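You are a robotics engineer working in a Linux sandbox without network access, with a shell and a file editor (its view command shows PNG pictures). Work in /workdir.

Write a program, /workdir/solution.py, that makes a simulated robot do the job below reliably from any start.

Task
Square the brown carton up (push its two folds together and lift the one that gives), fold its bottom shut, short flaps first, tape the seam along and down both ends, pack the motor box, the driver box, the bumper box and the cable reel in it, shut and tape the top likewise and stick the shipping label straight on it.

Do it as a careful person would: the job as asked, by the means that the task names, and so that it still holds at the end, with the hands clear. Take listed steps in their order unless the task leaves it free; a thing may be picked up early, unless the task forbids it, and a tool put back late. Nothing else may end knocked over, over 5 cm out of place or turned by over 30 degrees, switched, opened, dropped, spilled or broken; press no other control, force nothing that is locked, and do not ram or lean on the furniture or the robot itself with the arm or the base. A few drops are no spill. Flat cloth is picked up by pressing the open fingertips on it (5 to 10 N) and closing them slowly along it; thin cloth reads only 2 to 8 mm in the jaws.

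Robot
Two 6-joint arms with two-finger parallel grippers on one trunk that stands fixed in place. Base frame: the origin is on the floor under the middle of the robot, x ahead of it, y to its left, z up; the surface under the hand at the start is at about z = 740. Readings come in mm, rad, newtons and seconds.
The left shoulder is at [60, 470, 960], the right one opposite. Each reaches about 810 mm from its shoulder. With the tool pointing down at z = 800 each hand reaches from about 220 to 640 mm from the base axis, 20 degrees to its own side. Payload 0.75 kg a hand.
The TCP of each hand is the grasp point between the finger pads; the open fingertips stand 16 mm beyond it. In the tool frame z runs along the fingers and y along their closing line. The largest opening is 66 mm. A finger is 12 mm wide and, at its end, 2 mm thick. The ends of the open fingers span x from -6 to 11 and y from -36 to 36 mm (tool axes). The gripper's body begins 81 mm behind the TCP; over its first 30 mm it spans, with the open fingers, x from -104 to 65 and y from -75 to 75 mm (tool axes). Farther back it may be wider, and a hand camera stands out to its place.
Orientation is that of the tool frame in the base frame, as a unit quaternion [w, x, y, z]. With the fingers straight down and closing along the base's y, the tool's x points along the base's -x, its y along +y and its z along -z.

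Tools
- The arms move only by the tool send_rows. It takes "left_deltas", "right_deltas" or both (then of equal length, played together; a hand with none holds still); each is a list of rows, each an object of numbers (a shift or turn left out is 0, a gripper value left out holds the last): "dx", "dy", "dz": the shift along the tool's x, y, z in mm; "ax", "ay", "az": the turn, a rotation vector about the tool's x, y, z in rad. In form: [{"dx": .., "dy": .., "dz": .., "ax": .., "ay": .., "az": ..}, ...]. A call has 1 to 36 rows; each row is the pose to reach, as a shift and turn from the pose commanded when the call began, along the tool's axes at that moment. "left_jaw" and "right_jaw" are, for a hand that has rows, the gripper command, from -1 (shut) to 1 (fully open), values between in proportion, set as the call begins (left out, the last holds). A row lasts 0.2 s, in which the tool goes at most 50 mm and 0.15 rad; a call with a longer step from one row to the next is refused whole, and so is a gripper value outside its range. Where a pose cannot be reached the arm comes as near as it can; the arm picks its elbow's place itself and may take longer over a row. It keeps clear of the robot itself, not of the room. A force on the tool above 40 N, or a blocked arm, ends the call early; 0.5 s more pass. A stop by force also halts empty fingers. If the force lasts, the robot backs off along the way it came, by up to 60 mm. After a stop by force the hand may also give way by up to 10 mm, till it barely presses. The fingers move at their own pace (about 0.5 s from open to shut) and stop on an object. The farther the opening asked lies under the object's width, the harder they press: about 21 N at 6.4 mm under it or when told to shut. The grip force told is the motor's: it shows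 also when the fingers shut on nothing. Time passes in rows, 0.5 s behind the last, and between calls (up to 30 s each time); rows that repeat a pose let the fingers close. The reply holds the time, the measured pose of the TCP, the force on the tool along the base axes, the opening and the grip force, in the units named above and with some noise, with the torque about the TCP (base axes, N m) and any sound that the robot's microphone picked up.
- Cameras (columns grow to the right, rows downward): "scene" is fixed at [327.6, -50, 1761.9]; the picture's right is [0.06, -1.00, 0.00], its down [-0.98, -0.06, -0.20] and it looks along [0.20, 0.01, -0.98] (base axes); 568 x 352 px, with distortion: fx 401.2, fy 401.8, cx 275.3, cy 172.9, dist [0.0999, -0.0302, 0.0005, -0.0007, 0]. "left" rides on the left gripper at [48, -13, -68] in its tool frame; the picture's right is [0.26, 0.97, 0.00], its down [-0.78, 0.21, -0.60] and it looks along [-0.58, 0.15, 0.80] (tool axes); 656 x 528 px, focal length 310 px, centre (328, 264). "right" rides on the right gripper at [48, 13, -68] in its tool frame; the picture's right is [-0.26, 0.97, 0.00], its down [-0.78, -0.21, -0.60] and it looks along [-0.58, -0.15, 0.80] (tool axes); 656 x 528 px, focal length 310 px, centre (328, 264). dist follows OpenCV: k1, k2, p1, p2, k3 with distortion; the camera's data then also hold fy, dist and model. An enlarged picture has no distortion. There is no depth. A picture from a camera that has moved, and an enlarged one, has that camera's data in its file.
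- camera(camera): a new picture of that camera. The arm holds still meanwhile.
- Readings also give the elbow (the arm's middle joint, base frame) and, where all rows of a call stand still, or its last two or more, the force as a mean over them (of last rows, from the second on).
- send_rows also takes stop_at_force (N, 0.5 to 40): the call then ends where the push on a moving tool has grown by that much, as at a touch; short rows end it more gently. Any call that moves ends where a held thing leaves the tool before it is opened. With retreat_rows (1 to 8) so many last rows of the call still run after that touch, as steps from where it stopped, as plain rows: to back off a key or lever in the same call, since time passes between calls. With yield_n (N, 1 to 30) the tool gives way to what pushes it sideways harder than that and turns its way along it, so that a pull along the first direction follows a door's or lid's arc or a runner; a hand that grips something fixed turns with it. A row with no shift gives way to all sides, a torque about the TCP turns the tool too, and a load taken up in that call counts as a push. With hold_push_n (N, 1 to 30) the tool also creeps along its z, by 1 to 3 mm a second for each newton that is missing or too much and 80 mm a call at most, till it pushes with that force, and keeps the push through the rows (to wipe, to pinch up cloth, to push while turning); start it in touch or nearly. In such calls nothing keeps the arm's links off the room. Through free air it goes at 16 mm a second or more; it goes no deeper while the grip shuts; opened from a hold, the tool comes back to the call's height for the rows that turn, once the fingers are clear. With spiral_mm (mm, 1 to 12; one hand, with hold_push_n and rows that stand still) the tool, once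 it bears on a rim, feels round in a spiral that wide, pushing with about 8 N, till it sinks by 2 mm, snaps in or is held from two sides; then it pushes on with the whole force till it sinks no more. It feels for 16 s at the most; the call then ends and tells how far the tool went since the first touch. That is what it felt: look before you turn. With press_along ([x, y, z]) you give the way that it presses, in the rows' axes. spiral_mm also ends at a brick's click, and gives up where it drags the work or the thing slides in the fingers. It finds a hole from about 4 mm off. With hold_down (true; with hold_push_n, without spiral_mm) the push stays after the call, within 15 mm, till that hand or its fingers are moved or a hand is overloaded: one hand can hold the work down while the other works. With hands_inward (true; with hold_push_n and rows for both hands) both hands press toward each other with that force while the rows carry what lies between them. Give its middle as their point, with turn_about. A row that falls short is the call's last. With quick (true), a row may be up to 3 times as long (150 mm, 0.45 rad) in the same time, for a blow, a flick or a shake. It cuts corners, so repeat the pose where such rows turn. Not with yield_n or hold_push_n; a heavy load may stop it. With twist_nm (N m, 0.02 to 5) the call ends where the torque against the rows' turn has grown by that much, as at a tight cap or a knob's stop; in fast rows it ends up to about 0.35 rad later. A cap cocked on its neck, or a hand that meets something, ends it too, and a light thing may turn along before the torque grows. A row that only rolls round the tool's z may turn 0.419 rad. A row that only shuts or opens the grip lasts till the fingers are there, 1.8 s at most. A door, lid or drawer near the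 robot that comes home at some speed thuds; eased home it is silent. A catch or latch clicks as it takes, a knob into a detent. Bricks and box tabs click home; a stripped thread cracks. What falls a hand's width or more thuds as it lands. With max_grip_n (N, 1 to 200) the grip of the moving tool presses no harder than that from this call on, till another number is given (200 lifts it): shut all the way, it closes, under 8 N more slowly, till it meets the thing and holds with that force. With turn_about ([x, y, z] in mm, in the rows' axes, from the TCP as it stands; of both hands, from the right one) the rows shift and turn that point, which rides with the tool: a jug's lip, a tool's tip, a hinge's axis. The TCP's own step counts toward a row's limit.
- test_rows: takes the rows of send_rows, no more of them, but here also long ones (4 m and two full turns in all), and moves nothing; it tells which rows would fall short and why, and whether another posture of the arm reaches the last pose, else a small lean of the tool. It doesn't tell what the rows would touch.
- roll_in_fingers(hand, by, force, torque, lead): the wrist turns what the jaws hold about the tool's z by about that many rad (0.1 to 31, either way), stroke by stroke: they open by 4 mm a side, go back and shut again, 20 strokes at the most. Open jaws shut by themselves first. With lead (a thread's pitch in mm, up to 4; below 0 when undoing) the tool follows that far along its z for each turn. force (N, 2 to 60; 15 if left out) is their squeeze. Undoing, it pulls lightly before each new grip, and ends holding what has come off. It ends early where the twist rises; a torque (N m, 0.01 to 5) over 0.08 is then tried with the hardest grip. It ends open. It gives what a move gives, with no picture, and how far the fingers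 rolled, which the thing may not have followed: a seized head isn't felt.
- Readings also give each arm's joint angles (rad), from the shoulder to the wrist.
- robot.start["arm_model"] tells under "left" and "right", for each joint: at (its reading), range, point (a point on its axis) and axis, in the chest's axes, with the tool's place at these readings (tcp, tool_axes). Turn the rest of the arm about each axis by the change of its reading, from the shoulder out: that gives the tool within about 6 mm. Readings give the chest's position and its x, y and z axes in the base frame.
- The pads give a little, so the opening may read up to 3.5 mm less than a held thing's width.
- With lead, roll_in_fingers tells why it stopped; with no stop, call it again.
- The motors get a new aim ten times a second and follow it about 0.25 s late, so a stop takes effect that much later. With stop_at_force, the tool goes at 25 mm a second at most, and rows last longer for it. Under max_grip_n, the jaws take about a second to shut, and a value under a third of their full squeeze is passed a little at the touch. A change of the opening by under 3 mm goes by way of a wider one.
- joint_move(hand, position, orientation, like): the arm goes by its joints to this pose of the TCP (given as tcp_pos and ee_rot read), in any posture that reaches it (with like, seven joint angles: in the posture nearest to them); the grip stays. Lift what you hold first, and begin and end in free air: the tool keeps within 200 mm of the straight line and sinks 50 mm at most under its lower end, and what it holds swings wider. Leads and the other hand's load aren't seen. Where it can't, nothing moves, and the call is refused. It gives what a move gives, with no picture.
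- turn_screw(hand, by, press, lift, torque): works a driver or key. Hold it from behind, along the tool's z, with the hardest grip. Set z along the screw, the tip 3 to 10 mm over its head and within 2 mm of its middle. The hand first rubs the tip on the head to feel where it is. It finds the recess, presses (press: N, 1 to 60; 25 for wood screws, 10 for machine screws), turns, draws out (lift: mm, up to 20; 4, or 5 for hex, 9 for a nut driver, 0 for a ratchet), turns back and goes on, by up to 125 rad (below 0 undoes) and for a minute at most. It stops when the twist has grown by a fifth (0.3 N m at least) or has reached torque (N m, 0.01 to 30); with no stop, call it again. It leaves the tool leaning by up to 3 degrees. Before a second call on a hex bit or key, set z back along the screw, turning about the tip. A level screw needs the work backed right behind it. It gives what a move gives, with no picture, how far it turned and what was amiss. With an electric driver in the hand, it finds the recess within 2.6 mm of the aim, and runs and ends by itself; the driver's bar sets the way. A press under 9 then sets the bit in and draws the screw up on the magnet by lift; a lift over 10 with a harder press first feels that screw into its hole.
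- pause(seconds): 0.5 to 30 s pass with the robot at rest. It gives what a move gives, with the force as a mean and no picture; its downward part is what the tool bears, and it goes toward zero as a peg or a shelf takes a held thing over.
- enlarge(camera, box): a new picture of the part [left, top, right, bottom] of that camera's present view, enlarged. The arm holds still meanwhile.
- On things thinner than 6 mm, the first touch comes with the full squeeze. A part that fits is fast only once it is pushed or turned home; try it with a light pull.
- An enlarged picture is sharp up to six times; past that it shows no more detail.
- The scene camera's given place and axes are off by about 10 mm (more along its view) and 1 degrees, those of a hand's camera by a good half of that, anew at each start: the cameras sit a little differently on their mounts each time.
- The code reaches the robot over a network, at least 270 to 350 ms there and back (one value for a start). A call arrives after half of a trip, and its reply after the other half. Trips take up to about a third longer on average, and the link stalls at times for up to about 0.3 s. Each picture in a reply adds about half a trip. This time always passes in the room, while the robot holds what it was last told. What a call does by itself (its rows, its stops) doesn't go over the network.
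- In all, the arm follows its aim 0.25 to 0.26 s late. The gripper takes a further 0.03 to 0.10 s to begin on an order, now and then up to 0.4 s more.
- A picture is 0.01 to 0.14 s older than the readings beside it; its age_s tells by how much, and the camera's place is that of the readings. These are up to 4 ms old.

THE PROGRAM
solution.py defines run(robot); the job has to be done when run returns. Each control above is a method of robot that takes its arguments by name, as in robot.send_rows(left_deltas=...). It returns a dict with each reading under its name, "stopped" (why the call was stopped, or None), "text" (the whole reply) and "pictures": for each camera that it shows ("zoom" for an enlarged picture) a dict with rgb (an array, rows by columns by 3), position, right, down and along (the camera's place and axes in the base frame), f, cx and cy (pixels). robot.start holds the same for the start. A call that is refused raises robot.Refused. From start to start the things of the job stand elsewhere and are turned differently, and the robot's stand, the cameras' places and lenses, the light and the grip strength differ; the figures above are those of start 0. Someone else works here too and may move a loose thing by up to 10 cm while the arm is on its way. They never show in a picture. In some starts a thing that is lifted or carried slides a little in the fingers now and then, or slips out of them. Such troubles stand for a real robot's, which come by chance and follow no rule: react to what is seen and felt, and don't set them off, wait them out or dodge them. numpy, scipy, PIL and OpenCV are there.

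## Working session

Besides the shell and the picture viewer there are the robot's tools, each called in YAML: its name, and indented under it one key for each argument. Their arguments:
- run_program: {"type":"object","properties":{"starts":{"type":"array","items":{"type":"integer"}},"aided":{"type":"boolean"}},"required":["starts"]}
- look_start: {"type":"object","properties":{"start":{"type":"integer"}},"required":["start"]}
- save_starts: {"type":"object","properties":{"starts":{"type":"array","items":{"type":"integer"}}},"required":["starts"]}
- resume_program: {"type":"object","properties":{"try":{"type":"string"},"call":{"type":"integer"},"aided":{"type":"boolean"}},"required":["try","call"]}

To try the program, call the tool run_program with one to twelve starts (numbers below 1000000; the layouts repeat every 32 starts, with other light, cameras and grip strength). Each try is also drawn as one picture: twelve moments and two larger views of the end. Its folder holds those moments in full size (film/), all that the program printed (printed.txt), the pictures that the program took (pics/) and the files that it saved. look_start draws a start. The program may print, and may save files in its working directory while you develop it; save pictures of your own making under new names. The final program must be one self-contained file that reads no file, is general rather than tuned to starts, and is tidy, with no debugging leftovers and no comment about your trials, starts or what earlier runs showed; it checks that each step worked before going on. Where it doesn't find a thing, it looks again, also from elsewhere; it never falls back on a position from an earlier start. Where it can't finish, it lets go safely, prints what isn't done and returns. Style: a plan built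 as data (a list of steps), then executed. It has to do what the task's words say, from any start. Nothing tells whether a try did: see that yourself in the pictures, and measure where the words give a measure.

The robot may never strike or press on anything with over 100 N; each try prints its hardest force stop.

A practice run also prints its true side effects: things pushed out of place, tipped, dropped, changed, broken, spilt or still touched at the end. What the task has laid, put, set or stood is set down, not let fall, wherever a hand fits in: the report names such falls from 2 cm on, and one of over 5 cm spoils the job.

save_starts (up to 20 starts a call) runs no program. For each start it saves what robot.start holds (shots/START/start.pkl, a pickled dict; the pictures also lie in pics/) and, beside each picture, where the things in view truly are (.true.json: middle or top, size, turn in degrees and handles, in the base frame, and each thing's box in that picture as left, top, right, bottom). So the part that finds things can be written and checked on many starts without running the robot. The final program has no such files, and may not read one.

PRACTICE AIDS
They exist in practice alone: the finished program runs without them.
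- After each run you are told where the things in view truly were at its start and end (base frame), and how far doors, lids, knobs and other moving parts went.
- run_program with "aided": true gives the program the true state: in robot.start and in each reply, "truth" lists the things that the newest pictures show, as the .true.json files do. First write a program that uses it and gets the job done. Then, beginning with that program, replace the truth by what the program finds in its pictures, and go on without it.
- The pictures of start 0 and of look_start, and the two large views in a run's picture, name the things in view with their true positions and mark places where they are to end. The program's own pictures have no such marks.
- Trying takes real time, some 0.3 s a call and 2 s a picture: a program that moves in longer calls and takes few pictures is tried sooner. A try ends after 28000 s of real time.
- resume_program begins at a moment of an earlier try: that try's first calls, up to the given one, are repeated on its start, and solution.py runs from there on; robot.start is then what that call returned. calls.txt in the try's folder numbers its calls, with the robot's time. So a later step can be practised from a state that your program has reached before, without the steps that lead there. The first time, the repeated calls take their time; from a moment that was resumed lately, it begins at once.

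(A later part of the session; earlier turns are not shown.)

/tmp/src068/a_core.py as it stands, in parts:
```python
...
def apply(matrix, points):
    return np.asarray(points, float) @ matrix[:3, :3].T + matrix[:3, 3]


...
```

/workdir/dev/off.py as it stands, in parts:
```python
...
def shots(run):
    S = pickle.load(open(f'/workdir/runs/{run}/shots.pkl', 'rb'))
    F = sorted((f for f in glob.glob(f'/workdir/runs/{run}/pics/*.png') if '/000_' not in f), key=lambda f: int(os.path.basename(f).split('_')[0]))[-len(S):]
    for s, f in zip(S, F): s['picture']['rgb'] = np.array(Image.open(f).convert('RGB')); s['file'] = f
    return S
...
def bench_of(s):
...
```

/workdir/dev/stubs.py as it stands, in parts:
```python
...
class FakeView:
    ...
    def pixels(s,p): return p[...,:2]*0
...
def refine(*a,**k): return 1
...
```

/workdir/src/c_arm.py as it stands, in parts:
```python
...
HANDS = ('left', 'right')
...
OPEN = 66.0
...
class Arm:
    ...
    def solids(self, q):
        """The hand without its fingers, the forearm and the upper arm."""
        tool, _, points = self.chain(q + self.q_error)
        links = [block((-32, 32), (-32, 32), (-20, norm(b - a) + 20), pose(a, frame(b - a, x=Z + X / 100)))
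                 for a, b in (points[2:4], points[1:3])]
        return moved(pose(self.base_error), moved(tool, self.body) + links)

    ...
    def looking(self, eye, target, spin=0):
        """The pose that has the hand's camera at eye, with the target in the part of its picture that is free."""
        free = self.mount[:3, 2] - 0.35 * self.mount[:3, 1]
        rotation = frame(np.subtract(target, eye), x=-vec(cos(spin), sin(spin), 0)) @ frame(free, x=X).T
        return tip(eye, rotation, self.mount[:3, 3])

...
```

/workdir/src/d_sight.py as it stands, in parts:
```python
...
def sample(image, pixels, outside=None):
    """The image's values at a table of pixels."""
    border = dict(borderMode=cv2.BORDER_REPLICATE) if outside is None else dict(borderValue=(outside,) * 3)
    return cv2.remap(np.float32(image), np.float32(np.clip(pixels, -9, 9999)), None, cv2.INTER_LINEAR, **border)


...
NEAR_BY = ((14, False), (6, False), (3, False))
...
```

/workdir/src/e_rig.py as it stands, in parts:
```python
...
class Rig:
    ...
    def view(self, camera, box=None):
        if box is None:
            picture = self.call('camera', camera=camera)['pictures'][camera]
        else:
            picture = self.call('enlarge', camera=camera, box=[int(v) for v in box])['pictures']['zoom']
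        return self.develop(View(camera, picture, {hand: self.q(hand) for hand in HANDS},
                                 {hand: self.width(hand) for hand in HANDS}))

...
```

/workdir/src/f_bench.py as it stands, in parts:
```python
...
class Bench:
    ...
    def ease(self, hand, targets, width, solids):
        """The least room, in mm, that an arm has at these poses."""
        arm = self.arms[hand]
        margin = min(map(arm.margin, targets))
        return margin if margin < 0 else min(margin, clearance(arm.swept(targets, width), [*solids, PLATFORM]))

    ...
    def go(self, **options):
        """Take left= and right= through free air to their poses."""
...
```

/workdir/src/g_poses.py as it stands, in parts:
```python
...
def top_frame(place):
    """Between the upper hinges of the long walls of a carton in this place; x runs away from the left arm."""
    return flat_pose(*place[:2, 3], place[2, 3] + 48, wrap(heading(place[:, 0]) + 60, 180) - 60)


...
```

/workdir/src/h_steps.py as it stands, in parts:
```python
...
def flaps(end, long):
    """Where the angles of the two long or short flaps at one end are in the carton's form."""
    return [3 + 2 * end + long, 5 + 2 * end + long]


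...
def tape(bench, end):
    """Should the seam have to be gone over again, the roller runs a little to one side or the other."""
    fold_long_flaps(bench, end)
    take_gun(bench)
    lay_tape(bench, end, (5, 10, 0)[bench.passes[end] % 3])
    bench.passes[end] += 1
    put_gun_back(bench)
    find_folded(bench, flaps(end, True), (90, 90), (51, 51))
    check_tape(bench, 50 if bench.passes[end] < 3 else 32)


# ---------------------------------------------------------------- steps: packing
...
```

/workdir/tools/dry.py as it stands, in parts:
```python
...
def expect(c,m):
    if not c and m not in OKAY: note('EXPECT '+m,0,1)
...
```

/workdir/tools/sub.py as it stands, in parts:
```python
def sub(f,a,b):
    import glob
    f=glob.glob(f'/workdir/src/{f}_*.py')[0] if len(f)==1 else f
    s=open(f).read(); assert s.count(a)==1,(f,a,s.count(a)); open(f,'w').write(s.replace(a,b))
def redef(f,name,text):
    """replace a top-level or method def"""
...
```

```bash
cd /workdir && cat src/d_sight.py; cat dev/dbg.py; cat tools/mk.sh; cat tools/sub.py
```

```text
# ---------------------------------------------------------------- pictures

# Logarithms of red over green, blue over green and brightness, less those of the table.
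COLOURS = dict(table=(0, 0, -0.1), shade=(0.035, -0.05, -0.7), brown=(0.12, -0.11, -0.55), white=(-0.08, 0.19, 0.1),
               pink=(0.24, 0.28, -0.3), blue=(-0.55, 0.7, -0.7), red=(0.9, 0.08, -1.1), orange=(0.36, -0.55, -0.6),
               green=(-0.7, 0, -0.7), dark=(-0.1, 0.22, -1.5))


def sample(image, pixels, outside=None):
    """The image's values at a table of pixels."""
    border = dict(borderMode=cv2.BORDER_REPLICATE) if outside is None else dict(borderValue=(outside,) * 3)
    return cv2.remap(np.float32(image), np.float32(np.clip(pixels, -9, 9999)), None, cv2.INTER_LINEAR, **border)


def painted(shape, point_sets):
    """A mask of the convex hulls of these sets of pixels."""
    mask = np.zeros(shape, np.uint8)
    for points in point_sets:
        cv2.fillConvexPoly(mask, cv2.convexHull(np.int32(np.clip(points, -3e4, 3e4) * 8)), 1, shift=3)
    return mask


def grown(mask, pixels):
    return cv2.dilate(np.uint8(mask), np.ones((2 * pixels + 1,) * 2, np.uint8))


class View:
    """A picture, the lens and place of the camera that took it, and how the arms stood."""

    def __init__(self, camera, picture, q, widths):
        self.camera, self.q, self.widths = camera, q, widths
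        self.place = self.told = pose(picture['position'], frame(vec(*picture['along']), x=vec(*picture['right'])))
        self.focal = vec(picture['f'], picture.get('fy') or picture['f'])
        self.centre = vec(picture['cx'], picture['cy']) - 0.5
        self.dist = None if picture.get('dist') is None else vec(*picture['dist'])
        red, green, blue = cv2.split(np.log(cv2.GaussianBlur(np.float32(picture['rgb']), (0, 0), 0.8) + 4))
        self.tones, self.shape = np.dstack([red - green, blue - green, green]), green.shape
        self.shades = np.sqrt(cv2.GaussianBlur(np.float32(picture['rgb']), (0, 0), 0.7) / 128)
        self.colours = self.dim = self.hidden = None

    def distort(self, plain):
        if self.dist is None:
            return plain
        k1, k2, p1, p2, k3 = self.dist
        x, y = plain[..., 0], plain[..., 1]
        r = np.minimum(x * x + y * y, 2)
        gain = 1 + r * (k1 + r * (k2 + r * k3))
        return np.stack([x * gain + 2 * p1 * x * y + p2 * (r + 2 * x * x),
                         y * gain + 2 * p2 * x * y + p1 * (r + 2 * y * y)], -1)

    def pixels(self, points):
        local = (points - self.place[:3, 3]) @ self.place[:3, :3]
        return self.centre + self.focal * self.distort(local[..., :2] / np.maximum(local[..., 2:], 1.0))

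    def tones_at(self, points):
        tones = sample(self.tones, self.pixels(points)[None], np.nan)[0]
        return tones[np.isfinite(tones[:, 0])]

    def sort_colours(self, table):
        """Name each pixel's colour. The exposure changes, so the table's brightness is brought up to date."""
        bare = norm(self.tones[..., :2] - table[:2], axis=2) < 0.04
        if bare.mean() > 0.03:
            table[2] = np.percentile(self.tones[bare, 2], 65)
        self.dim = self.tones[..., 2] < table[2] - 0.9
        weighed = np.float32((self.tones - table) * (1, 0.8, 0.15))
        self.colours = np.argmin([np.square(weighed - np.float32(vec(*colour) * (1, 0.8, 0.15))).sum(2)
                                  for colour in COLOURS.values()], 0)

    def coloured(self, *names):
        return np.isin(self.colours, [list(COLOURS).index(name) for name in names])

    def mask_out(self, parts):
        ahead = [part for part in parts if np.median((part - self.place[:3, 3]) @ self.place[:3, 2]) > 20]
        body = painted(self.shape, map(self.pixels, ahead))
        black = np.uint8(self.coloured('dark') | (self.camera in HANDS) & self.dim & ~self.coloured('red', 'blue')) & grown(body, 30)
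        black = cv2.morphologyEx(black, cv2.MORPH_OPEN, np.ones((5, 5), np.uint8)) | 1 - grown(1 - body, 10)
        self.hidden = grown(cv2.morphologyEx(black, cv2.MORPH_CLOSE, np.ones((9, 9), np.uint8)), 3)

    def on_level(self, points, z):
        """Where the lines of sight through these points meet a level plane."""
        eye = self.place[:3, 3]
        return eye + (points - eye) * ((z - eye[2]) / np.minimum(points[..., 2:] - eye[2], -1))


def grid(low, high, step, z):
    x, y = np.meshgrid(np.arange(low[0], high[0], step), np.arange(low[1], high[1], step))
    return np.dstack([x, y, 0 * x + z])


def spot(view, thing, radius, yaws, others=(), table=(-np.inf, np.inf)):
    """Put the thing where, within a radius and turned by one of the yaws, its outline best covers its colours.

    Returns how well it does, up to 1. What is covered, in shade or beyond the table counts for little.
    """
    z, solids = thing.middle[2], thing.solids()
    size = max(norm(view.on_level(corners(solid), z) - thing.middle, axis=1).max() for solid in solids)
    step = max(1.5, size / 50)
    half, rim = int(1.2 * size / step) + 8, 4
    reach = half + int(radius / step)
    points = grid(thing.middle - reach * step, thing.middle + (reach + 0.5) * step, step, z)
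    taken = painted(view.shape, [view.pixels(corners(solid)) for solid in others])
    own = np.where(view.hidden | grown(taken, 2) | view.coloured('shade'), 0.3, view.coloured(*thing.colours))
    own, best = sample(own, view.pixels(points), 0.3), (-1, thing.place)
    ground = view.on_level(points, TABLE)[..., :2]
    own[np.any((ground < table[0]) | (ground > table[1]), 2)] *= 1 if 'red' in thing.colours else 0.3
    for yaw in yaws:
        turn = flat_pose(*thing.middle, yaw) @ pose(-thing.middle)
        inside = painted((2 * half + 1,) * 2, [(view.on_level(corners(solid), z) - thing.middle)[:, :2] / step + half
                                               for solid in moved(turn, solids)])
        around = grown(inside, rim) - inside
        scores = cv2.matchTemplate(own, np.float32(inside / inside.sum() - around / around.sum()), cv2.TM_CCORR)
        _, score, _, (column, row) = cv2.minMaxLoc(scores)
        if score > best[0]:
            best = score, pose(points[row + half, column + half] - thing.middle) @ turn @ thing.place
    thing.place = best[1]
    return best[0]


def outline(view, solids, others, spacing=7):
    """Points on the edges in view: the solid that each belongs to, its place in it, and the edge's normal in the picture."""
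    eye, rows = view.place[:3, 3], []
    for index, solid in enumerate(solids):
        ends, normals, (a, b, one, other) = unit_prism(solid.sides)
        facing = normals @ (within(solid, eye) / solid.half) > 1
        smooth = (solid.sides > 4) & (other < solid.sides)
        shown = np.where(smooth, facing[one] ^ facing[other], facing[one] | facing[other])
        a, b = ends[a[shown]] * solid.half, ends[b[shown]] * solid.half
        first, last = (ray / norm(ray, axis=1, keepdims=True) for ray in (a - within(solid, eye), b - within(solid, eye)))
        run = np.cumsum(np.append(0, norm(first - last, axis=1) * view.focal[0]))
        edge, share = np.divmod(np.interp(np.arange(spacing / 2, run[-1], spacing), run, np.arange(len(run))), 1)
        a, b = a[np.int32(edge)], b[np.int32(edge)]
        local = a + (b - a) * share[:, None]
        rows.append(np.column_stack([0 * edge + index, local / solid.half, apply(solid.place, local),
                                     apply(solid.place, local + (b - a) / 100)]))
    rows = np.vstack(rows)
    index, points = np.int32(rows[:, 0]), rows[:, 4:7]
    pixels = view.pixels(points)
    along = view.pixels(rows[:, 7:]) - pixels
    keep = np.all((pixels > 3) & (pixels < vec(*view.shape[::-1]) - 4), 1)
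    keep[keep] = view.hidden[tuple(np.int32(pixels[keep].T[::-1]))] == 0
    for number, solid in enumerate([*solids, *others]):
        normals = unit_prism(solid.sides)[1] / (solid.half + 0.3)
        start = within(solid, points) @ normals.T
        slope = normals @ within(solid, eye) - start + 1e-12
        crossing = (1 - start) / slope
        keep &= (index == number) | (np.where(slope < 0, crossing, 0).max(1, initial=0)
                                     > np.where(slope > 0, crossing, 1).min(1, initial=1))
    return index[keep], rows[keep, 1:4], along[keep, ::-1] * (1, -1) / norm(along[keep], axis=1, keepdims=True)


class Edges:
    """The edges that a picture shows within reach of those of a thing: of its colours, or of any kind."""

    def __init__(self, view, thing, reach, by_colour, others):
        solids = thing.solids()
        self.view, self.thing = view, thing
        self.index, self.local, self.normals = outline(view, solids, others)
        self.pixels = view.pixels(self.points(solids))
        self.offsets = self.weights = np.zeros((0, 2 * reach + 1))
        if not len(self.index):
            return
        steps = np.arange(-reach - 4, reach + 5)
        lines = self.pixels[:, None] + self.normals[:, None] * steps[:, None]
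        strip = [lines + self.normals[:, None, ::-1] * (k, -k) for k in (-2.5, -1.2, 0, 1.2, 2.5)]
        if by_colour:
            inside = sample(painted(view.shape, [view.pixels(corners(solid)) for solid in solids]), lines)
            own = cv2.GaussianBlur(np.float32(view.coloured(*thing.colours)), (0, 0), 1.5)
            profile = np.mean([sample(own, line) for line in strip], 0)
            strength = (profile[:, 6:] - profile[:, :-6]) * np.round(inside[:, [reach + 6]] - inside[:, [reach + 2]])
            faint, clear = 0.4, 0.8
        else:
            profile = np.mean([sample(view.shades, line) for line in strip], 0)
            change = profile[:, 4:-2] - profile[:, 2:-4]
            strength = norm(2.5 * change - 1.5 * change.mean(2, keepdims=True), axis=2)
            faint, clear = 0.025, 0.08
        before, here, after = strength[:, :-2], strength[:, 1:-1], strength[:, 2:]
        peak = (here > before) & (here >= after) & (sample(view.hidden, lines[:, 4:-4], 1) == 0)
        self.offsets = steps[4:-4] + peak * (after - before) / np.maximum(4 * here - 2 * before - 2 * after, 1e-6)
        self.weights = peak * np.clip((here - faint) / (clear - faint), 0, 1)

    def points(self, solids):
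        places = np.array([solid.place * [*solid.half, 1] for solid in solids])[self.index]
        return np.einsum('nij,nj->ni', places[:, :3, :3], self.local) + places[:, :3, 3]

    def shifts(self, solids):
        return np.sum((self.view.pixels(self.points(solids)) - self.pixels) * self.normals, 1)


COARSE, FINE = ((14, True), (6, False), (3, False)), ((8, False), (4, False))
NEAR_BY = ((14, False), (6, False), (3, False))


def adjust(sightings, change, spread, rounds, others=(), first=None):
    """Find the numbers, likely to lie within spread, with which change() brings the things' edges onto the pictures'.

    Returns the share of the edge points of each sighting (view, thing) that the picture bears out.
    """
    things = list(dict.fromkeys(thing for _, thing in sightings))
    axes = np.diag(spread)[np.asarray(spread) > 0]
    value = np.zeros(len(axes)) if first is None else first / spread

    def shifts(trial):
        change(trial @ axes)
        solids = {thing: thing.solids() for thing in things}
        return np.concatenate([edges.shifts(solids[edges.thing]) for edges in found])

    for reach, by_colour in rounds:
        found = [Edges(view, thing, reach, by_colour,
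                       [*others, *(solid for other in things if other is not thing for solid in other.solids())])
                 for view, thing in sightings]
        offsets, weights = np.vstack([edges.offsets for edges in found]), np.vstack([edges.weights for edges in found])
        slopes = np.column_stack([shifts(value + 1e-4 * axis) * 1e4 for axis in np.eye(len(axes))])
        step = np.zeros(len(axes))
        for blur in np.geomspace(0.6 * reach, max(0.7, reach / 8), 12):
            pull = weights * np.exp(-0.5 * ((offsets - (slopes @ step)[:, None]) / blur) ** 2)
            total = pull.sum(1) + 1e-9
            weighed = slopes.T * (total / (total + 0.2) / (2 + blur ** 2))
            step = np.linalg.solve(weighed @ slopes + np.eye(len(axes)), weighed @ ((pull * offsets).sum(1) / total) - value)
        value += step
        misses = np.abs(offsets - shifts(value)[:, None])
    borne = np.any((weights > 0.2) & (misses < 1.3), 1)
    return [part.sum() / max(len(part), 12) for part in np.split(borne, np.cumsum([len(e.index) for e in found])[:-1])]


def refine(thing, views, spread=(10, 10, 0, 0, 0, 0.1), form_spread=0, rounds=COARSE, others=()):
    """Fit a thing's place (shifts in mm, turns in rad) and form to these pictures."""
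    place, form = thing.place, thing.form

    def change(numbers):
        thing.place = pose(place[:3, 3]) @ small_pose(numbers[:6]) @ pose(rotation=place[:3, :3])
        thing.form = form + numbers[6:]

    return np.mean(adjust([(view, thing) for view in views], change, [*spread, *(0 * form + form_spread)], rounds, others))


def calibrate(rig, sightings, rounds):
    """Fit the errors of the joints' zeros and of the cameras' places, together with the places of the things seen."""
    places = {thing: thing.place for _, thing in sightings}
    views = list(dict.fromkeys(view for view, _ in sightings))

    def change(numbers):
        rig.set_errors(numbers[:36])
        for (thing, place), (x, y, yaw) in zip(places.items(), numbers[36:].reshape(-1, 3)):
            thing.place = flat_pose(*(place[:3, 3] + (x, y, 0)), yaw) @ pose(rotation=place[:3, :3])
        for view, play in zip(views, numbers[-6 * len(views):].reshape(-1, 6)):
            view.place = rig.camera_place(view) @ small_pose(play * (view.camera in HANDS))

    arm = [0.015, 0.005, 0.005, 0.04, 0.04, 0.06, 5, 5, 3, 5, 5, 5, 0.01, 0.01, 0.01]
    spread = arm * 2 + [10, 10, 15, 0.017, 0.017, 0.017] + [40, 40, 5] * len(places) + ([0.4] * 3 + [0.002] * 3) * len(views)
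    return adjust(sightings, change, spread, rounds, first=np.pad(rig.errors, (0, len(spread) - 36)))




# ================= development helpers
import os, pickle, time, sys, traceback
np.set_printoptions(precision=1, suppress=True, linewidth=200)
START = int(re.search(r'start(\d+)', os.getcwd()).group(1)) if 'start' in os.getcwd() else 0
class G: n = 0; truth = {}; fresh = {}; shots = []; marks = {}; bench = None; resume = {}; loud = (); stop = 99; step = ''; tries = 3; k = 0; dry = False; fails = 0
def ints(v): return str(np.round(v).astype(int).tolist()).replace(' ', '')
def fl(v): return str(np.round(np.asarray(v, float), 1).tolist()).replace(' ', '')
def log(*a): open('log.txt', 'a').write(' '.join(map(str, a)) + '\n')
def say(*a): print(*a); log(*a)
def slim(r): return {a: b for a, b in r.items() if a not in ('pictures', 'truth', 'text', 'arm_model')}
def see(r):
    if r.get('truth'): G.fresh = {t['name']: t for t in r['truth']}; G.truth.update(G.fresh)
def wrapm(cls, name):
    old = getattr(cls, name)
    def deco(f): setattr(cls, name, lambda *a, **k: f(old, *a, **k))
    return deco
def caller():
    for f in traceback.extract_stack()[::-1]:
        if f.name not in ('caller', '_', '<lambda>', 'move', 'go', 'jaws', 'park', 'call', 'view', 'close_up', 'glances', 'find', 'recognise', 'approach'): return f'{f.name}:{f.lineno}'
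@wrapm(Rig, 'call')
def _(old, s, tool, **k):
    r = old(s, tool, **k); G.n += 1; see(r)
    for c, p in (r.get('pictures') or {}).items():
        G.shots.append(dict(n=G.n, camera=k.get('camera', c), picture={a: b for a, b in p.items() if a != 'rgb'}, reading=slim(s.reading), truth=r.get('truth'), state=state(), by=caller()))
        log(f'   PIC {len(G.shots)} n={G.n}', k.get('camera'), caller())
    if re.search('short|reach|clear', r.get('text', '')): say('   TEXT', G.n, caller(), ' '.join(l for l in r['text'].splitlines() if re.search('short|reach|clear', l))[:200])
    if r.get('stopped'): say('   STOPPED', G.n, caller(), r['stopped'][:160])
    if r.get('heard'): log('   HEARD', G.n, r['heard'])
    return r
@wrapm(Rig, 'move')
def _(old, s, **k):
    try: return old(s, **k)
    finally:
        o = f"  [{G.n} t={s.reading['time']:.0f}] {caller()}"
        for h in HANDS:
            if h in k: m = s.where(h); o += f" |{h[0]} {ints(m[:3,3])} e{fl(m[:3,3]-s.arms[h].goal[:3,3])} F{ints(s.reading[h+'_ft_force'])} w{s.width(h):.0f}"
        log(o)
SIDES = ('left', 'back', 'right', 'front')
def true_carton(T):
    n = 'brown carton '
    th = [T[n + k + ' wall']['now'] if k != 'back' else 180 - T[n + k + ' wall']['now'] for k in SIDES[:3] if n + k + ' wall' in T]
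    if not th: return None, None
    th = th[0]; u = vec(-cos(th), sin(th), 0); m = vec(sin(th), cos(th), 0)
    mid = dict(left=110 * X + 2 * m, right=-110 * X - 2 * m, back=75 * u + 2 * Y, front=-75 * u - 2 * Y)
    A, B, form = [], [], vec(th, *[np.nan] * 8)
    for i, k in enumerate(SIDES):
        for e, s in (('bottom', -1), ('top', 1)):
            t = T.get(f'{n}{k} {e} flap')
            if t: A.append(mid[k] + s * Z * (44 if k in ('left', 'right') else 48)); B.append(t['pivot']); form[3 + 2 * s + i] = t['now']
        t = T.get(f'{n}{k} wall' if k != 'front' else n[:-1])
        if t: A.append(mid[k]); B.append(t['centre'])
    A, B = np.array(A), np.array(B); R = Rotation.align_vectors(B - B.mean(0), A - A.mean(0))[0].as_matrix()
    return pose(B.mean(0) - R @ A.mean(0), R), form
def versus(thing, T=None):
    T = G.fresh if T is None else T
    o = f'{thing.name} {ints(thing.middle)}'
    if thing.shape is carton_shape:
        K, form = true_carton(T); o += f' h{heading(thing.place[:, 0]):.0f} {ints(thing.form)}'
        if K is not None: o += f' ERR {fl(thing.middle - K[:3, 3])} {gap(K, thing.place)[1]:.1f}deg z{fl(K[:3, 2])} true {ints(np.nan_to_num(form, nan=-99))}'
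        return o
    t = T.get('red tape gun' if thing.shape is gun_shape else 'shipping label' if thing.shape is feeder_shape else thing.name)
    if not t: return o
    c = apply(thing.place, (-36.5, -9.5, 0)) if thing.shape is gun_shape else thing.middle
    return o + f" ERR {fl(c - t['centre'])} yaw {wrap(heading(thing.place[:, 0]) - (t.get('yaw') or 0), 90):.0f} tilt {t.get('tilt')}"
@wrapm(Bench, 'recognise')
def _(old, s, thing, view, *a, **k):
    r = old(s, thing, view, *a, **k); log(f'   SEEN {view.camera} {r:.2f}', versus(thing)); return r
@wrapm(Bench, 'check_hold')
def _(old, s, hand):
    a = s.arms[hand]; g = a.grip; r = old(s, hand); log('   HOLD', fl(a.grip[:3, 3] - g[:3, 3]), f'{gap(a.grip, g)[1]:.1f}deg', versus(a.thing)); return r
def every(b): return {t.name: t for t in (b.carton, b.leaflet, b.feeder, b.gun, b.label, *b.goods.values())}
def state():
    b = G.bench
    if b is None: return None
    return pickle.dumps(dict(n=G.n, truth=G.truth, things={n: (t.place, t.form) for n, t in every(b).items()}, on=[t.name for t in b.things],
        bench={k: v for k, v in b.__dict__.items() if k not in ('rig', 'arms', 'carton', 'leaflet', 'feeder', 'gun', 'label', 'goods', 'things', 'last_view')},
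        errors=b.rig.errors, tones=b.rig.table_tones, reading=slim(b.rig.reading), scene=G.scene,
        arms={h: dict({k: a.__dict__[k] for k in ('goal', 'q_goal', 'sent', 'rub', 'push', 'contact', 'adrift', 'grip', 'weight')}, thing=a.thing and a.thing.name) for h, a in b.arms.items()}))
def restore(b, d):
    T = every(b); G.n, G.truth = d['n'], d['truth']
    for n, (p, f) in d['things'].items(): T[n].place, T[n].form = p, f
    b.things = [T[n] for n in d['on']]; b.__dict__.update(d['bench']); b.rig.reading = d['reading']; b.rig.set_errors(d['errors']); b.rig.table_tones = d['tones']
    for h, a in d['arms'].items(): b.arms[h].__dict__.update(a, thing=T.get(a['thing']))
class Stop(Exception): pass
def peek(b, tag='', thing=None):
    thing = thing or b.carton; b.close_up(thing); say('   PEEK', tag, versus(thing), [n for n in G.fresh if 'tape' in n and 'gun' not in n] or '')
_run, FULL = run, list(PLAN)
def run(robot):
    first, d = 0, None
    if START in G.resume:
        G.marks = pickle.load(open(f'/workdir/runs/{G.resume[START]}_start{START}/marks.pkl', 'rb'))
        first = min(G.marks, key=lambda k: abs(pickle.loads(G.marks[k])['reading']['time'] - robot.start['time'])); d = pickle.loads(G.marks[first]); G.first = first
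        G.marks = {k: v for k, v in G.marks.items() if k <= first}
        robot.start.setdefault('pictures', {})['scene'] = dict(d['scene'], rgb=np.zeros((352, 568, 3), np.uint8))
        for k, v in d['reading'].items(): robot.start.setdefault(k, v)
    G.scene = {k: v for k, v in robot.start['pictures']['scene'].items() if k != 'rgb'}; see(robot.start)
    def staged(k, name, step):
        def f(bench, *a):
            if G.bench is None:
                G.bench = bench
                if d: restore(bench, d)
            G.marks.setdefault(k, state()); G.step, G.k = name, k
            if k >= G.stop or G.fails >= G.tries: raise Stop()
            say(f"== {k} {name} call {G.n} t={bench.rig.reading['time']:.0f}")
            try: step(bench, *a)
            except Exception as e: G.fails += 1; log('FAILED', e); raise
        return f
    PLAN[:] = [(name, staged(k, name, step), *a) for k, (name, step, *a) in enumerate(FULL)][first:]
    try: _run(robot)
    except Stop: say('stopped at', G.k, 'call', G.n)
    except Exception: say('\n'.join(l[:170] for l in traceback.format_exc().splitlines() if l.strip()[:1] not in '^~')[-900:])
    if not G.dry: pickle.dump(G.shots, open('shots.pkl', 'wb')); pickle.dump(G.marks, open('marks.pkl', 'wb'))
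    print(' ' * 3000)
def true_roller(b):
    b.rig.close_up(np.array([b.carton.middle, b.rig.where('right')[:3, 3]]), 250); T = dict(G.fresh)
    if 'red tape gun' not in T: b.rig.view('right'); T.update(G.fresh)
    K = true_carton(T)[0]; g = T['red tape gun']
    if K is not None: G.top = top_frame(K)
    c, h = (apply(inv(G.top), p)[1] for p in (g['centre'], g['handles'][0]))
    return f"true y {c + 1.5 * (c - h):.1f} (c {c:.1f}) read {fl(apply(inv(G.top) @ b.rig.where('right') @ inv(b.arms['right'].grip), ROLLER))} top {fl(G.top[:2, 3])}"
#!/bin/bash
# solution.py = src + dev helpers + stdin
cd /workdir; cat src/[a-y]_*.py dev/dbg.py > solution.py; tee dev/exp.py >> solution.py; python3 -c "import solution" && python3 -m pyflakes solution.py 2>/dev/null | grep -v "redefinition\|imported but" | head
def sub(f,a,b):
    import glob
    f=glob.glob(f'/workdir/src/{f}_*.py')[0] if len(f)==1 else f
    s=open(f).read(); assert s.count(a)==1,(f,a,s.count(a)); open(f,'w').write(s.replace(a,b))
def redef(f,name,text):
    """replace a top-level or method def"""
    import glob,re
    f=glob.glob(f'/workdir/src/{f}_*.py')[0] if len(f)==1 else f
    L=open(f).read().split('\n'); i=[k for k,l in enumerate(L) if re.match(r'\s*(def|class) '+name+r'\b',l)]; assert len(i)==1,(name,i)
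    i=i[0]; ind=len(L[i])-len(L[i].lstrip()); j=i+1
    while j<len(L) and (not L[j].strip() or len(L[j])-len(L[j].lstrip())>ind): j+=1
    while not L[j-1].strip(): j-=1
    if not text.strip():
        while j<len(L) and not L[j].strip(): j+=1
    open(f,'w').write('\n'.join(L[:i]+(text.strip('\n').split('\n') if text.strip() else [])+L[j:]))
```

```bash
cd /workdir && cat tools/holds.py tools/strips.py tools/dry.py dev/stubs.py dev/off.py tools/smoke.py tools/sum.sh tools/show.py
```

```text
# holds.py RUN starts : re-run check_hold on the gun pictures
exec(open('/workdir/dev/off.py').read())
for st in sys.argv[2:]:
    S=shots(f'{sys.argv[1]}_start{st}'); base=0
    for k,s in enumerate(S):
        if s['by'].startswith('confirm') and s['camera']=='right' and s['n']>100:
            b,v=bench_of(s); t=v.truth.get('red tape gun')
            if t: base=apply(b.gun.place,(-36.5,-9.5,0))-t['centre']
        if not (s['by'].startswith('check_hold') and s['camera']=='right'): continue
        b,v=bench_of(s); a=b.arms['right']
        if a.thing is not b.gun: continue
        b.rig.view=lambda h:v; sup=b.check_hold('right'); g=b.rig.where('right')@inv(a.grip); t=v.truth['red tape gun']
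        d=inv(gun_grip(27))@a.grip
        print(st,k+1,f's{sup:.2f}',a.grip[:3,3]-gun_grip(27)[:3,3],np.degrees(Rotation.from_matrix(d[:3,:3]).as_rotvec()),'true c in G',apply(inv(g),t['centre']+base)-(-36.5,-9.5,0),'h',apply(inv(g),t['handles'][0]+base))
# strips.py RUN starts... : unrolled tape strips of each check_tape
exec(open('/workdir/dev/off.py').read())
ims=[]
for st in sys.argv[2:]:
    S=shots(f'{sys.argv[1]}_start{st}'); C=[(k,s) for k,s in enumerate(S) if s['by'].startswith('check_tape')]
    for pair in zip(C[::2],C[1::2]):
        parts=[]; o=''
        for k,s in pair:
            b,v=bench_of(s); side=b.arms[v.camera].side; c=copy(b.carton); sup=refine(c,[v],rounds=((30,False),*NEAR_BY)); top=top_frame(c.place)
            line=np.vstack([np.linspace((0,0,2),(114,0,2),114),np.linspace((114,0,2),(114,0,-78),80)])*(-side,1,1)
            P=apply(top,line[:,None]+np.linspace(-45,45,60)[:,None]*Y); im=sample(v.rgb,v.pixels(P),0); im[:114]*=130/np.median(im[:114,:,0]); im[114:]*=130/np.median(im[114:,:,0])
            parts.append(np.uint8(np.clip(im,0,255))[::side])
            line=np.vstack([np.linspace((-6,0,2),(104,0,2),30),np.linspace((114,0,-8),(114,0,-50),30)])
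            w=sample(v.tones,v.pixels(np.array([apply(top,line*(-side,1,1)+y*Y) for y in (-11,11,-38,38)])))@(1,-1,0); d=w[:2].mean(0)-np.median(w[2:])
            o+=f' {"near" if side>0 else "far"} s{sup:.2f} {np.median(d):.2f} min {d.min():.2f}@{line[d.argmin()][0]:.0f},{line[d.argmin()][2]:.0f}'
        print(st,k,o); im=np.vstack(parts[::-1]).copy(); cv2.putText(im,f'{st}:{k}',(0,194),0,.38,(255,255,255))
        for z in (28,388-28): cv2.line(im,(0,z),(8,z),(0,255,0))
        ims.append(im)
sheet(ims,24,60)
# kinematic dry run of the plan: dry.py [layouts]
import sys
exec(open('/workdir/dev/lay.py').read().replace("if __name__=='__main__'","if 0"))
import traceback
def caller():
    for f in traceback.extract_stack()[::-1]:
        if f.filename.endswith(('h_steps.py','i_plan.py')): return f'{f.name}:{f.lineno}'
    return '-'
class Mock:
    class Refused(Exception): pass
    def __getattr__(s,n):
        def f(**k):
            W['t']+=0.35+k.get('seconds',0.5)+0.2*len(k.get('left_deltas') or k.get('right_deltas') or []); W['n']+=1
            r=dict(B.rig.reading,stopped=None,text='',heard=['rip'])
            for h,a in B.arms.items():
                r[h+'_joint angles']=np.insert(a.q_goal,2,0)
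                if h+'_jaw' in k: r[h+'_width']=(k[h+'_jaw']+1)*33 or (48 if 'pick' in caller() else 22 if 'take_gun' in caller() else 3 if 'stand_up' in caller() else 0)
            return r
        return f
def note(kind,v,lim):
    k=(kind,caller())
    if v<lim: N[k]=min(N.get(k,1e9),v)
FINE_BODY={h:cloud(Arm(h,(0,0,0)).body,12) for h in HANDS}
_cmd=Arm.command
def command(a,q,push):
    if B:
        note(f'jump {a.name[0]}{np.round(q[3:],1)}',-np.abs(q-a.q_goal).max(),-1); note(f'limit {a.name[0]}{np.minimum(q-Q_MIN,Q_MAX-q).argmin()}',np.minimum(q-Q_MIN,Q_MAX-q).min(),.02)
        P=a.swept([a.true_pose(q)],B.rig.width(a.name)); o=B.arms['left' if a.name=='right' else 'right']
        note('plat '+a.name[0],clearance(np.vstack([P,cloud(a.solids(q)[-2:-1],60)]),[PLATFORM]),-8)
        for t in B.things:
            if t is not a.thing and t is not o.thing and norm(t.middle-P.mean(0))<520:
                own=t is B.carton or (t is B.gun and 'gun' in caller()) or (t is B.feeder and 'take_label' in caller()) or (t.name in B.goods and caller()[:3] in('pic','put','dra'))
                Q=apply(a.true_pose(q),FINE_BODY[a.name]) if own else P; S=t.solids(); c=clearance(Q,S)
                if c<3 and not(t is B.carton and caller()[:5] in("fold_","stand","carry","squar","drag_") and not any(f.name=='go' for f in traceback.extract_stack())):
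                    j=np.argmin([clearance(Q,[x]) for x in S]); Q=Q[(np.abs(within(S[j],Q))-S[j].half).max(1)<3]; i=np.argmin([clearance(x[None],[S[j]]) for x in Q]); p=apply(inv(a.true_pose(q)),Q[i])
                    part=[n for n,x in zip(('rail','wrist','cam','back'),a.body) if clearance(p[None],[x])<.1] or ['fing']
                    note(f'{a.name[0]}.{part[0]}-{t.name.split()[-1]}{j}',c,2)
        R.setdefault(a.name,[]).append((P,a.solids(q)))
    return _cmd(a,q,push)
Arm.command=command
_call=Rig.call
def call(r,tool,**k):
    if R:
        n=max(map(len,R.values()))
        for h,a in B.arms.items(): R.setdefault(h,[(a.swept([a.goal],r.width(h)),a.solids(a.q_goal))]*n)
        for (p,s),(p2,s2) in zip(R['left'],R['right']):
            if norm(p.mean(0)-p2.mean(0))<600: note('arms',min(clearance(p,s2),clearance(p2,s)),18)
        R.clear()
    return _call(r,tool,**k)
Rig.call=call
def find(b,t,states=None,**k):
    W['t']+=1
    if states: t.place,t.form=states[0]
Bench.find=find
Bench.approach=lambda b,**k:b.go(**k)
for n in 'confirm check_hold'.split(): setattr(Bench,n,lambda *a,**k:None)
exec(open('/workdir/dev/stubs.py').read())
def expect(c,m):
    if not c and m not in OKAY: note('EXPECT '+m,0,1)
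def survey_(b):
    b.park(); b.spots={w:best_spot(b,*WORK[w]) for w in WORK}
PLAN[0]=('survey',survey_)
for s in [int(x) for x in sys.argv[1:]] or range(32):
    B=None; b=bench_of(s); b.rig.robot=Mock(); B=b; N={}; R={}; W=dict(t=0,n=0); picks=0
    for name,step,*a in PLAN:
        try: step(b,*a)
        except Trouble as e: N[('TROUBLE '+str(e),name+' '+' '.join(f'{f.name}:{f.lineno}' for f in traceback.extract_tb(e.__traceback__) if 'h_steps' in f.filename))]=0
    print(s,f"t={W['t']:.0f} n={W['n']}",[[int(v) for v in (*p[:2,3],heading(p[:,0]))] for p in list(b.spots.values())[1:]],'; '.join(f'{k[0]}@{k[1]} {v:.2g}' for k,v in N.items()),flush=True)
OKAY=('the tape has gaps',)
PLAN.pop(); Bench.glimpse=lambda b:b.carton.place
Bench.check_hold=lambda *a:1
class FakeView:
    tones=np.zeros((9,9,3))
    def pixels(s,p): return p[...,:2]*0
    def coloured(s,*a): return np.ones((9,9))
Rig.view=lambda *a,**k:FakeView()
def refine(*a,**k): return 1
Bench.close_up=lambda *a:FakeView()
# offline helpers: exec(open('dev/off.py').read())
import os; os.environ['OMP_NUM_THREADS'] = os.environ['OPENBLAS_NUM_THREADS'] = '1'
import glob, pickle, json, time, sys
from PIL import Image
for _f in sorted(glob.glob('/workdir/src/[a-y]_*.py')): exec(compile(open(_f).read(), _f, 'exec'))
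np.set_printoptions(precision=1, suppress=True, linewidth=200)
def things(s):
    T = {}
    for c in ('scene', 'left', 'right'):
        for t in json.load(open(f'/workdir/shots/{s}/pics/000_{c}.true.json'))['things']: T[t['name']] = t
    return T
def start(s): return pickle.load(open(f'/workdir/shots/{s}/start.pkl', 'rb'))
class Stub:
    def __init__(s, st): s.start = st
def shots(run):
    S = pickle.load(open(f'/workdir/runs/{run}/shots.pkl', 'rb'))
    F = sorted((f for f in glob.glob(f'/workdir/runs/{run}/pics/*.png') if '/000_' not in f), key=lambda f: int(os.path.basename(f).split('_')[0]))[-len(S):]
    for s, f in zip(S, F): s['picture']['rgb'] = np.array(Image.open(f).convert('RGB')); s['file'] = f
    return S
def sheet(ims, cols, w, out='/workdir/v/a.png'):
    ims = [np.dstack([np.uint8(np.clip(i, 0, 1) * 255)] * 3) if i.ndim == 2 else i for i in ims]
    ims = [cv2.resize(i, (w, i.shape[0] * w // i.shape[1]), interpolation=cv2.INTER_AREA) for i in ims]
    rows = [ims[i:i + cols] for i in range(0, len(ims), cols)]
    W = np.zeros((sum(max(len(i) for i in r) for r in rows), w * cols, 3), np.uint8); y = 0
    for r in rows:
        for k, i in enumerate(r): W[y:y + len(i), k * w:k * w + w] = i
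        y += max(len(i) for i in r)
    Image.fromarray(W).save(out)
def true_flat(T):
    t = T['brown carton inside']; return flat_pose(*t['top'][:2], TABLE, t['yaw'] + 90) @ pose((42, 0, 0))
os.system('rm -f /workdir/v/a.png')
def mkview(rig, s):
    r = s['reading']; v = View(s['camera'], s['picture'], {h: np.delete(r[h + '_joint angles'], 2) for h in HANDS}, {h: r[h + '_width'] for h in HANDS}); v.rgb = s['picture']['rgb']; v.truth = {t['name']: t for t in s.get('truth') or []}
    return rig.develop(v)
PAL = np.uint8([(200, 200, 150), (150, 150, 120), (130, 80, 30), (255, 255, 255), (255, 120, 200), (0, 80, 255), (255, 0, 0), (255, 140, 0), (0, 200, 0), (0, 0, 0)])
def labels(v): return np.uint8(PAL[v.colours] * (1 - .5 * v.hidden[..., None]) + v.hidden[..., None] * (0, 60, 60))
def draw(v, ts, k=2, crop=None):
    im = cv2.resize(v.rgb, None, fx=k, fy=k, interpolation=cv2.INTER_CUBIC); P = []
    for t in ts:
        e = Edges(v, t, 2, False, [s for o in ts if o is not t for s in o.solids()]); P += list(e.pixels)
        for p, ok in zip(e.pixels, np.any((e.weights > .2) & (abs(e.offsets) < 1.3), 1)): cv2.circle(im, tuple(np.int32(np.round((p + .5) * k - .5))), k // 2 + 1, (0, 255, 0) if ok else (255, 0, 255), -1)
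    if crop and P:
        c = (np.min(P, 0) + np.max(P, 0)) / 2 * k; r = int(np.ptp(P, axis=0).max() * k * .6); im = cv2.getRectSubPix(im, (2 * r, 2 * r), tuple(np.round(c) + .5))
    return im
def bench_of(s):
    d = pickle.loads(s['state']); st = dict(d['reading']); st['pictures'] = dict(scene=dict(d['scene'], rgb=np.zeros((352, 568, 3), np.uint8)))
    b = Bench(Rig(Stub(st))); T = {t.name: t for t in (b.carton, b.leaflet, b.feeder, b.gun, b.label, *b.goods.values())}
    for n, (p, f) in d['things'].items(): T[n].place, T[n].form = p, f
    b.things = [T[n] for n in d['on']]; b.__dict__.update(d['bench']); b.rig.set_errors(d['errors']); b.rig.table_tones = d['tones']
    for h, a in d['arms'].items(): b.arms[h].__dict__.update(a, thing=T.get(a['thing']))
    for h, a in b.arms.items():
        if a.thing: a.thing.place = b.rig.where(h) @ inv(a.grip)
    return b, mkview(b.rig, s)
import re
_d = open('/workdir/dev/dbg.py').read(); exec(_d[_d.index('SIDES = '):_d.index('def versus')])
def full_carton(v, b):
    """true place and form of the carton in a shot, in the program's own frame (fitted)"""
    try: K, f = true_carton(v.truth)
    except Exception: return None, None
    if K is None or sum(n.startswith('brown carton') for n in v.truth) < 5: return None, None
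    return K, np.where(np.isnan(f), b.carton.form, f)
# smoke.py RUN_start : run solution.py's survey (+clear the way until it needs new pictures) on recorded pictures
import os,sys,glob,pickle,numpy as np
from PIL import Image
run=sys.argv[1] if sys.argv[1:] else '068_start41'
S=pickle.load(open(f'/workdir/runs/{run}/shots.pkl','rb'))
F=sorted((f for f in glob.glob(f'/workdir/runs/{run}/pics/*.png') if '/000_' not in f),key=lambda f:int(os.path.basename(f).split('_')[0]))[-len(S):]
n1=pickle.loads(pickle.load(open(f'/workdir/runs/{run}/marks.pkl','rb'))[1])['n']
for s,f in zip(S,F): s['file']=f
S=[s for s in S if s['n']<=n1]
os.makedirs('/tmp/smoke',exist_ok=True); os.chdir('/tmp/smoke'); os.system('rm -f log.txt')
g={'__name__':'sol'}; exec(compile(open('/workdir/solution.py').read(),'solution.py','exec'),g)
rigs=[]; old=g['Rig'].__init__
def init(r,robot): rigs.append(r); old(r,robot)
g['Rig'].__init__=init
def pic(s): return dict(s['picture'],rgb=np.array(Image.open(s['file']).convert('RGB')))
class Robot:
    class Refused(Exception): pass
    start=dict(S[0]['reading'],pictures=dict(scene=pic(S[0])))
    hands={h:iter([s for s in S if s['camera']==h]) for h in ('left','right')}
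    def camera(r,camera):
        s=S[0] if camera=='scene' else next(r.hands[camera]); return dict(s['reading'],pictures={camera:pic(s)},truth=s['truth'])
    def enlarge(r,camera,box):
        v=rigs[0].scene; d=v.told[:3,:3]@np.append((np.add(box[:2],box[2:])/2-v.centre)/v.focal,1)
        s=max((s for s in S if s['camera']=='scene'),key=lambda s:np.dot(s['picture']['along'],d)); return dict(s['reading'],pictures=dict(zoom=pic(s)),truth=s['truth'])
    def send_rows(r,**k):
        return dict(rigs[0].reading,stopped=None,text='',**{h+'_joint angles':np.insert(a.q_goal,2,0) for h,a in rigs[0].arms.items()})
    joint_move=send_rows
if 'G' in g: g['G'].stop=1
else: del g['PLAN'][1:]
g['run'](Robot())
#!/bin/bash
# sum.sh RUN : failures of each start of a run
cd /workdir; for R in runs/$1_start*; do echo "--- $R"; awk '/^==/{s=$2; t=$NF; next} /FAILED|STOPPED|TEXT|Traceback|Error|thud/{print "  [" s " " t "] " $0} END{print "  last " s " " t}' $R/log.txt | cut -c1-${W:-170}; done
# show.py cols width run:pic[l] ...   (l = labels) with the fit as stored after the picture
exec(open('/workdir/dev/off.py').read())
ims=[]; C={}
for a in sys.argv[3:]:
    r,k=a.split(':'); r=sorted(glob.glob(f'/workdir/runs/{os.environ.get("N","*")}_start{r}'))[-1].split('/')[-1]
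    if r not in C: C[r]=shots(r)
    n=int(k.rstrip('lp')); b,v=bench_of(C[r][n-1])
    if k[-1]=='l': ims.append(labels(v))
    elif k[-1]=='p': ims.append(v.rgb)
    else: ims.append(draw(v,b.things,1))
sheet(ims,int(sys.argv[1]),int(sys.argv[2]))
```

```bash
cd /workdir && cp -r src dev/bak/src074 && python3 - <<'E'
exec(open('tools/sub.py').read())
redef('h','check_tape','''
def tape_contrast(bench, view, line):
    """How much warmer in colour than the card beside it a line along the seam looks; 0 on the wall that is turned away."""
    carton, facing = copy(bench.carton), bench.arms[view.camera].side * line[:, 0] < 110
    refine(carton, [view], rounds=((30, False), *NEAR_BY))
    lines = np.array([apply(top_frame(carton.place), line + y * Y) for y in (-11, 11, -38, 38)])
    warmth = sample(view.tones, view.pixels(lines)) @ (1, -1, 0)
    return facing * (warmth[:2].mean(0) - np.median(warmth[2:, facing]))


def check_tape(bench, depth):
    """Either hand looks from its end: the tape must show along the seam and so far down both walls."""
    def viewpoint(hand):
        arm = bench.arms[hand]
        options = [arm.looking(*apply(top, [(-arm.side * x, y, 130), (-arm.side * 100, 0, -5)]), spin)
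                   for x in (235, 210) for y in (0, -50, 50, -100) for spin in range(-180, 180, 30)]
        return max(options, key=lambda option: min(25, bench.ease(hand, [option], OPEN, bench.solids())))

    top = top_frame(bench.carton.place)
    bench.go(left=viewpoint('left'), right=viewpoint('right'), left_jaw=1, right_jaw=1, rest=1)
    half = np.vstack([np.linspace((0, 0, 2), (104, 0, 2), 30), np.linspace((114, 0, -8), (114, 0, -depth), 30)])
    line = np.vstack([half, half * (-1, 1, 1)])
    contrasts = [tape_contrast(bench, bench.rig.view(hand), line) for hand in HANDS]
    expect(np.max(contrasts, 0).min() > 0.16, 'the tape has gaps')
''')
sub('h','''    check_tape(bench, 50 if bench.passes[end] < 3 else 32)
''','''    check_tape(bench, 50 if bench.passes[end] < 3 else 32)
    bench.carton.form[flaps(end, True) + flaps(end, False)] = 90
''')
E
cat > tools/tapes.py <<'E'
# tapes.py RUN... : check_tape replayed
exec(open('/workdir/dev/off.py').read())
for run in sys.argv[1:]:
  for R in sorted(glob.glob(f'/workdir/runs/{run}_start*')):
    try: S=shots(R.split('/')[-1])
    except Exception: continue
    C=[(k,s) for k,s in enumerate(S) if s['by'].startswith(('check_tape','<listcomp>')) and s['n']>100 and s['camera']!='scene']; o=''
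    for pair in zip(C[::2],C[1::2]):
        half=np.vstack([np.linspace((0,0,2),(104,0,2),30),np.linspace((114,0,-8),(114,0,-50),30)]); line=np.vstack([half,half*(-1,1,1)])
        d=np.max([tape_contrast(*bench_of(s),line) for k,s in pair],0); o+=f' [{pair[0][0]+1}] {d.min():.2f}@{line[d.argmin()][0]:.0f},{line[d.argmin()][2]:.0f}'
    print(R.split('/')[-1],o,flush=True)
E
python3 tools/tapes.py 074 073; python3 tools/holds.py 074 70 13
```

```text
074_start118  [64] 0.42@57,2 [75] 0.44@50,2 [88] 0.46@43,2 [103] 0.48@25,2 [171] 0.47@39,2
074_start124  [62] 0.47@29,2 [76] 0.49@11,2 [140] 0.49@50,2 [151] 0.50@43,2 [165] 0.51@36,2 [181] 0.53@32,2
074_start13  [60] 0.59@-65,2 [110] 0.55@97,2
074_start150  [63] 0.44@39,2 [74] 0.47@43,2 [85] 0.47@32,2 [98] 0.49@7,2 [154] 0.41@86,2 [165] 0.43@79,2
074_start20  [68] 0.45@22,2 [118] 0.45@57,2 [129] 0.45@61,2 [140] 0.49@50,2
074_start23  [62] 0.47@114,-8 [73] 0.46@114,-8 [84] 0.46@114,-9 [134] 0.43@65,2 [145] 0.46@50,2 [156] 0.49@47,2
074_start3  [60] 0.50@11,2 [110] 0.51@57,2
074_start48  [56] 0.43@39,2
074_start70  [74] 0.00@114,-8
074_start85  [70] 0.47@43,2
074_start96  [77] 0.58@114,-8 [156] 0.59@-114,-50
073_start118 
073_start124 
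073_start13 
073_start150 
073_start20 
073_start22 
073_start3 
073_start32 
073_start48 
073_start70 
073_start85 
073_start96 
70 69 s0.53 [-14.3  -0.7   8.4] [-0.2 -3.   0.5] true c in G [-2.9  0.1 12.5] h [-133.5  -26.6   13. ]
70 72 s0.55 [-10.4  -0.7  11.1] [-0.3 -4.3  0.4] true c in G [ 0.8  0.4 14.9] h [-129.   -26.6   17.6]
70 79 s0.46 [0. 0. 0.] [ 0.  0. -0.] true c in G [9.  0.3 7.2] h [-120.7  -26.5    2.3]
70 84 s0.47 [0. 0. 0.] [ 0.  0. -0.] true c in G [9.6 1.2 6.5] h [-120.3  -26.     1.8]
70 89 s0.55 [-13.   -0.7   5.5] [-0.3 -0.3  0.3] true c in G [-3.4 -0.6  9.7] h [-133.3  -26.     6.7]
70 92 s0.85 [-11.7  -0.7  -1.7] [-0.3 -1.3  0.4] true c in G [ 0.5 -1.5  1. ] h [-129.6  -27.3    1.4]
13 55 s0.76 [-1.9 -0.5 -0.1] [ 0.  -0.5  0.6] true c in G [-0.7 -0.3  0.1] h [-130.6  -26.3    0.1]
13 58 s0.71 [-1.5 -1.3 -0.3] [ 0.5 -0.5  0.2] true c in G [ 0.7 -0.8 -0.1] h [-129.   -28.5    0.9]
13 105 s0.69 [-0.9 -1.3  0.3] [ 0.4 -0.4  0.3] true c in G [-1.  -0.   0.8] h [-130.2  -27.7    0.8]
13 108 s0.74 [-1.1 -0.7  0.2] [ 0.1 -0.3  0.5] true c in G [-0.1 -0.4  0.2] h [-130.1  -26.8    1.2]
```

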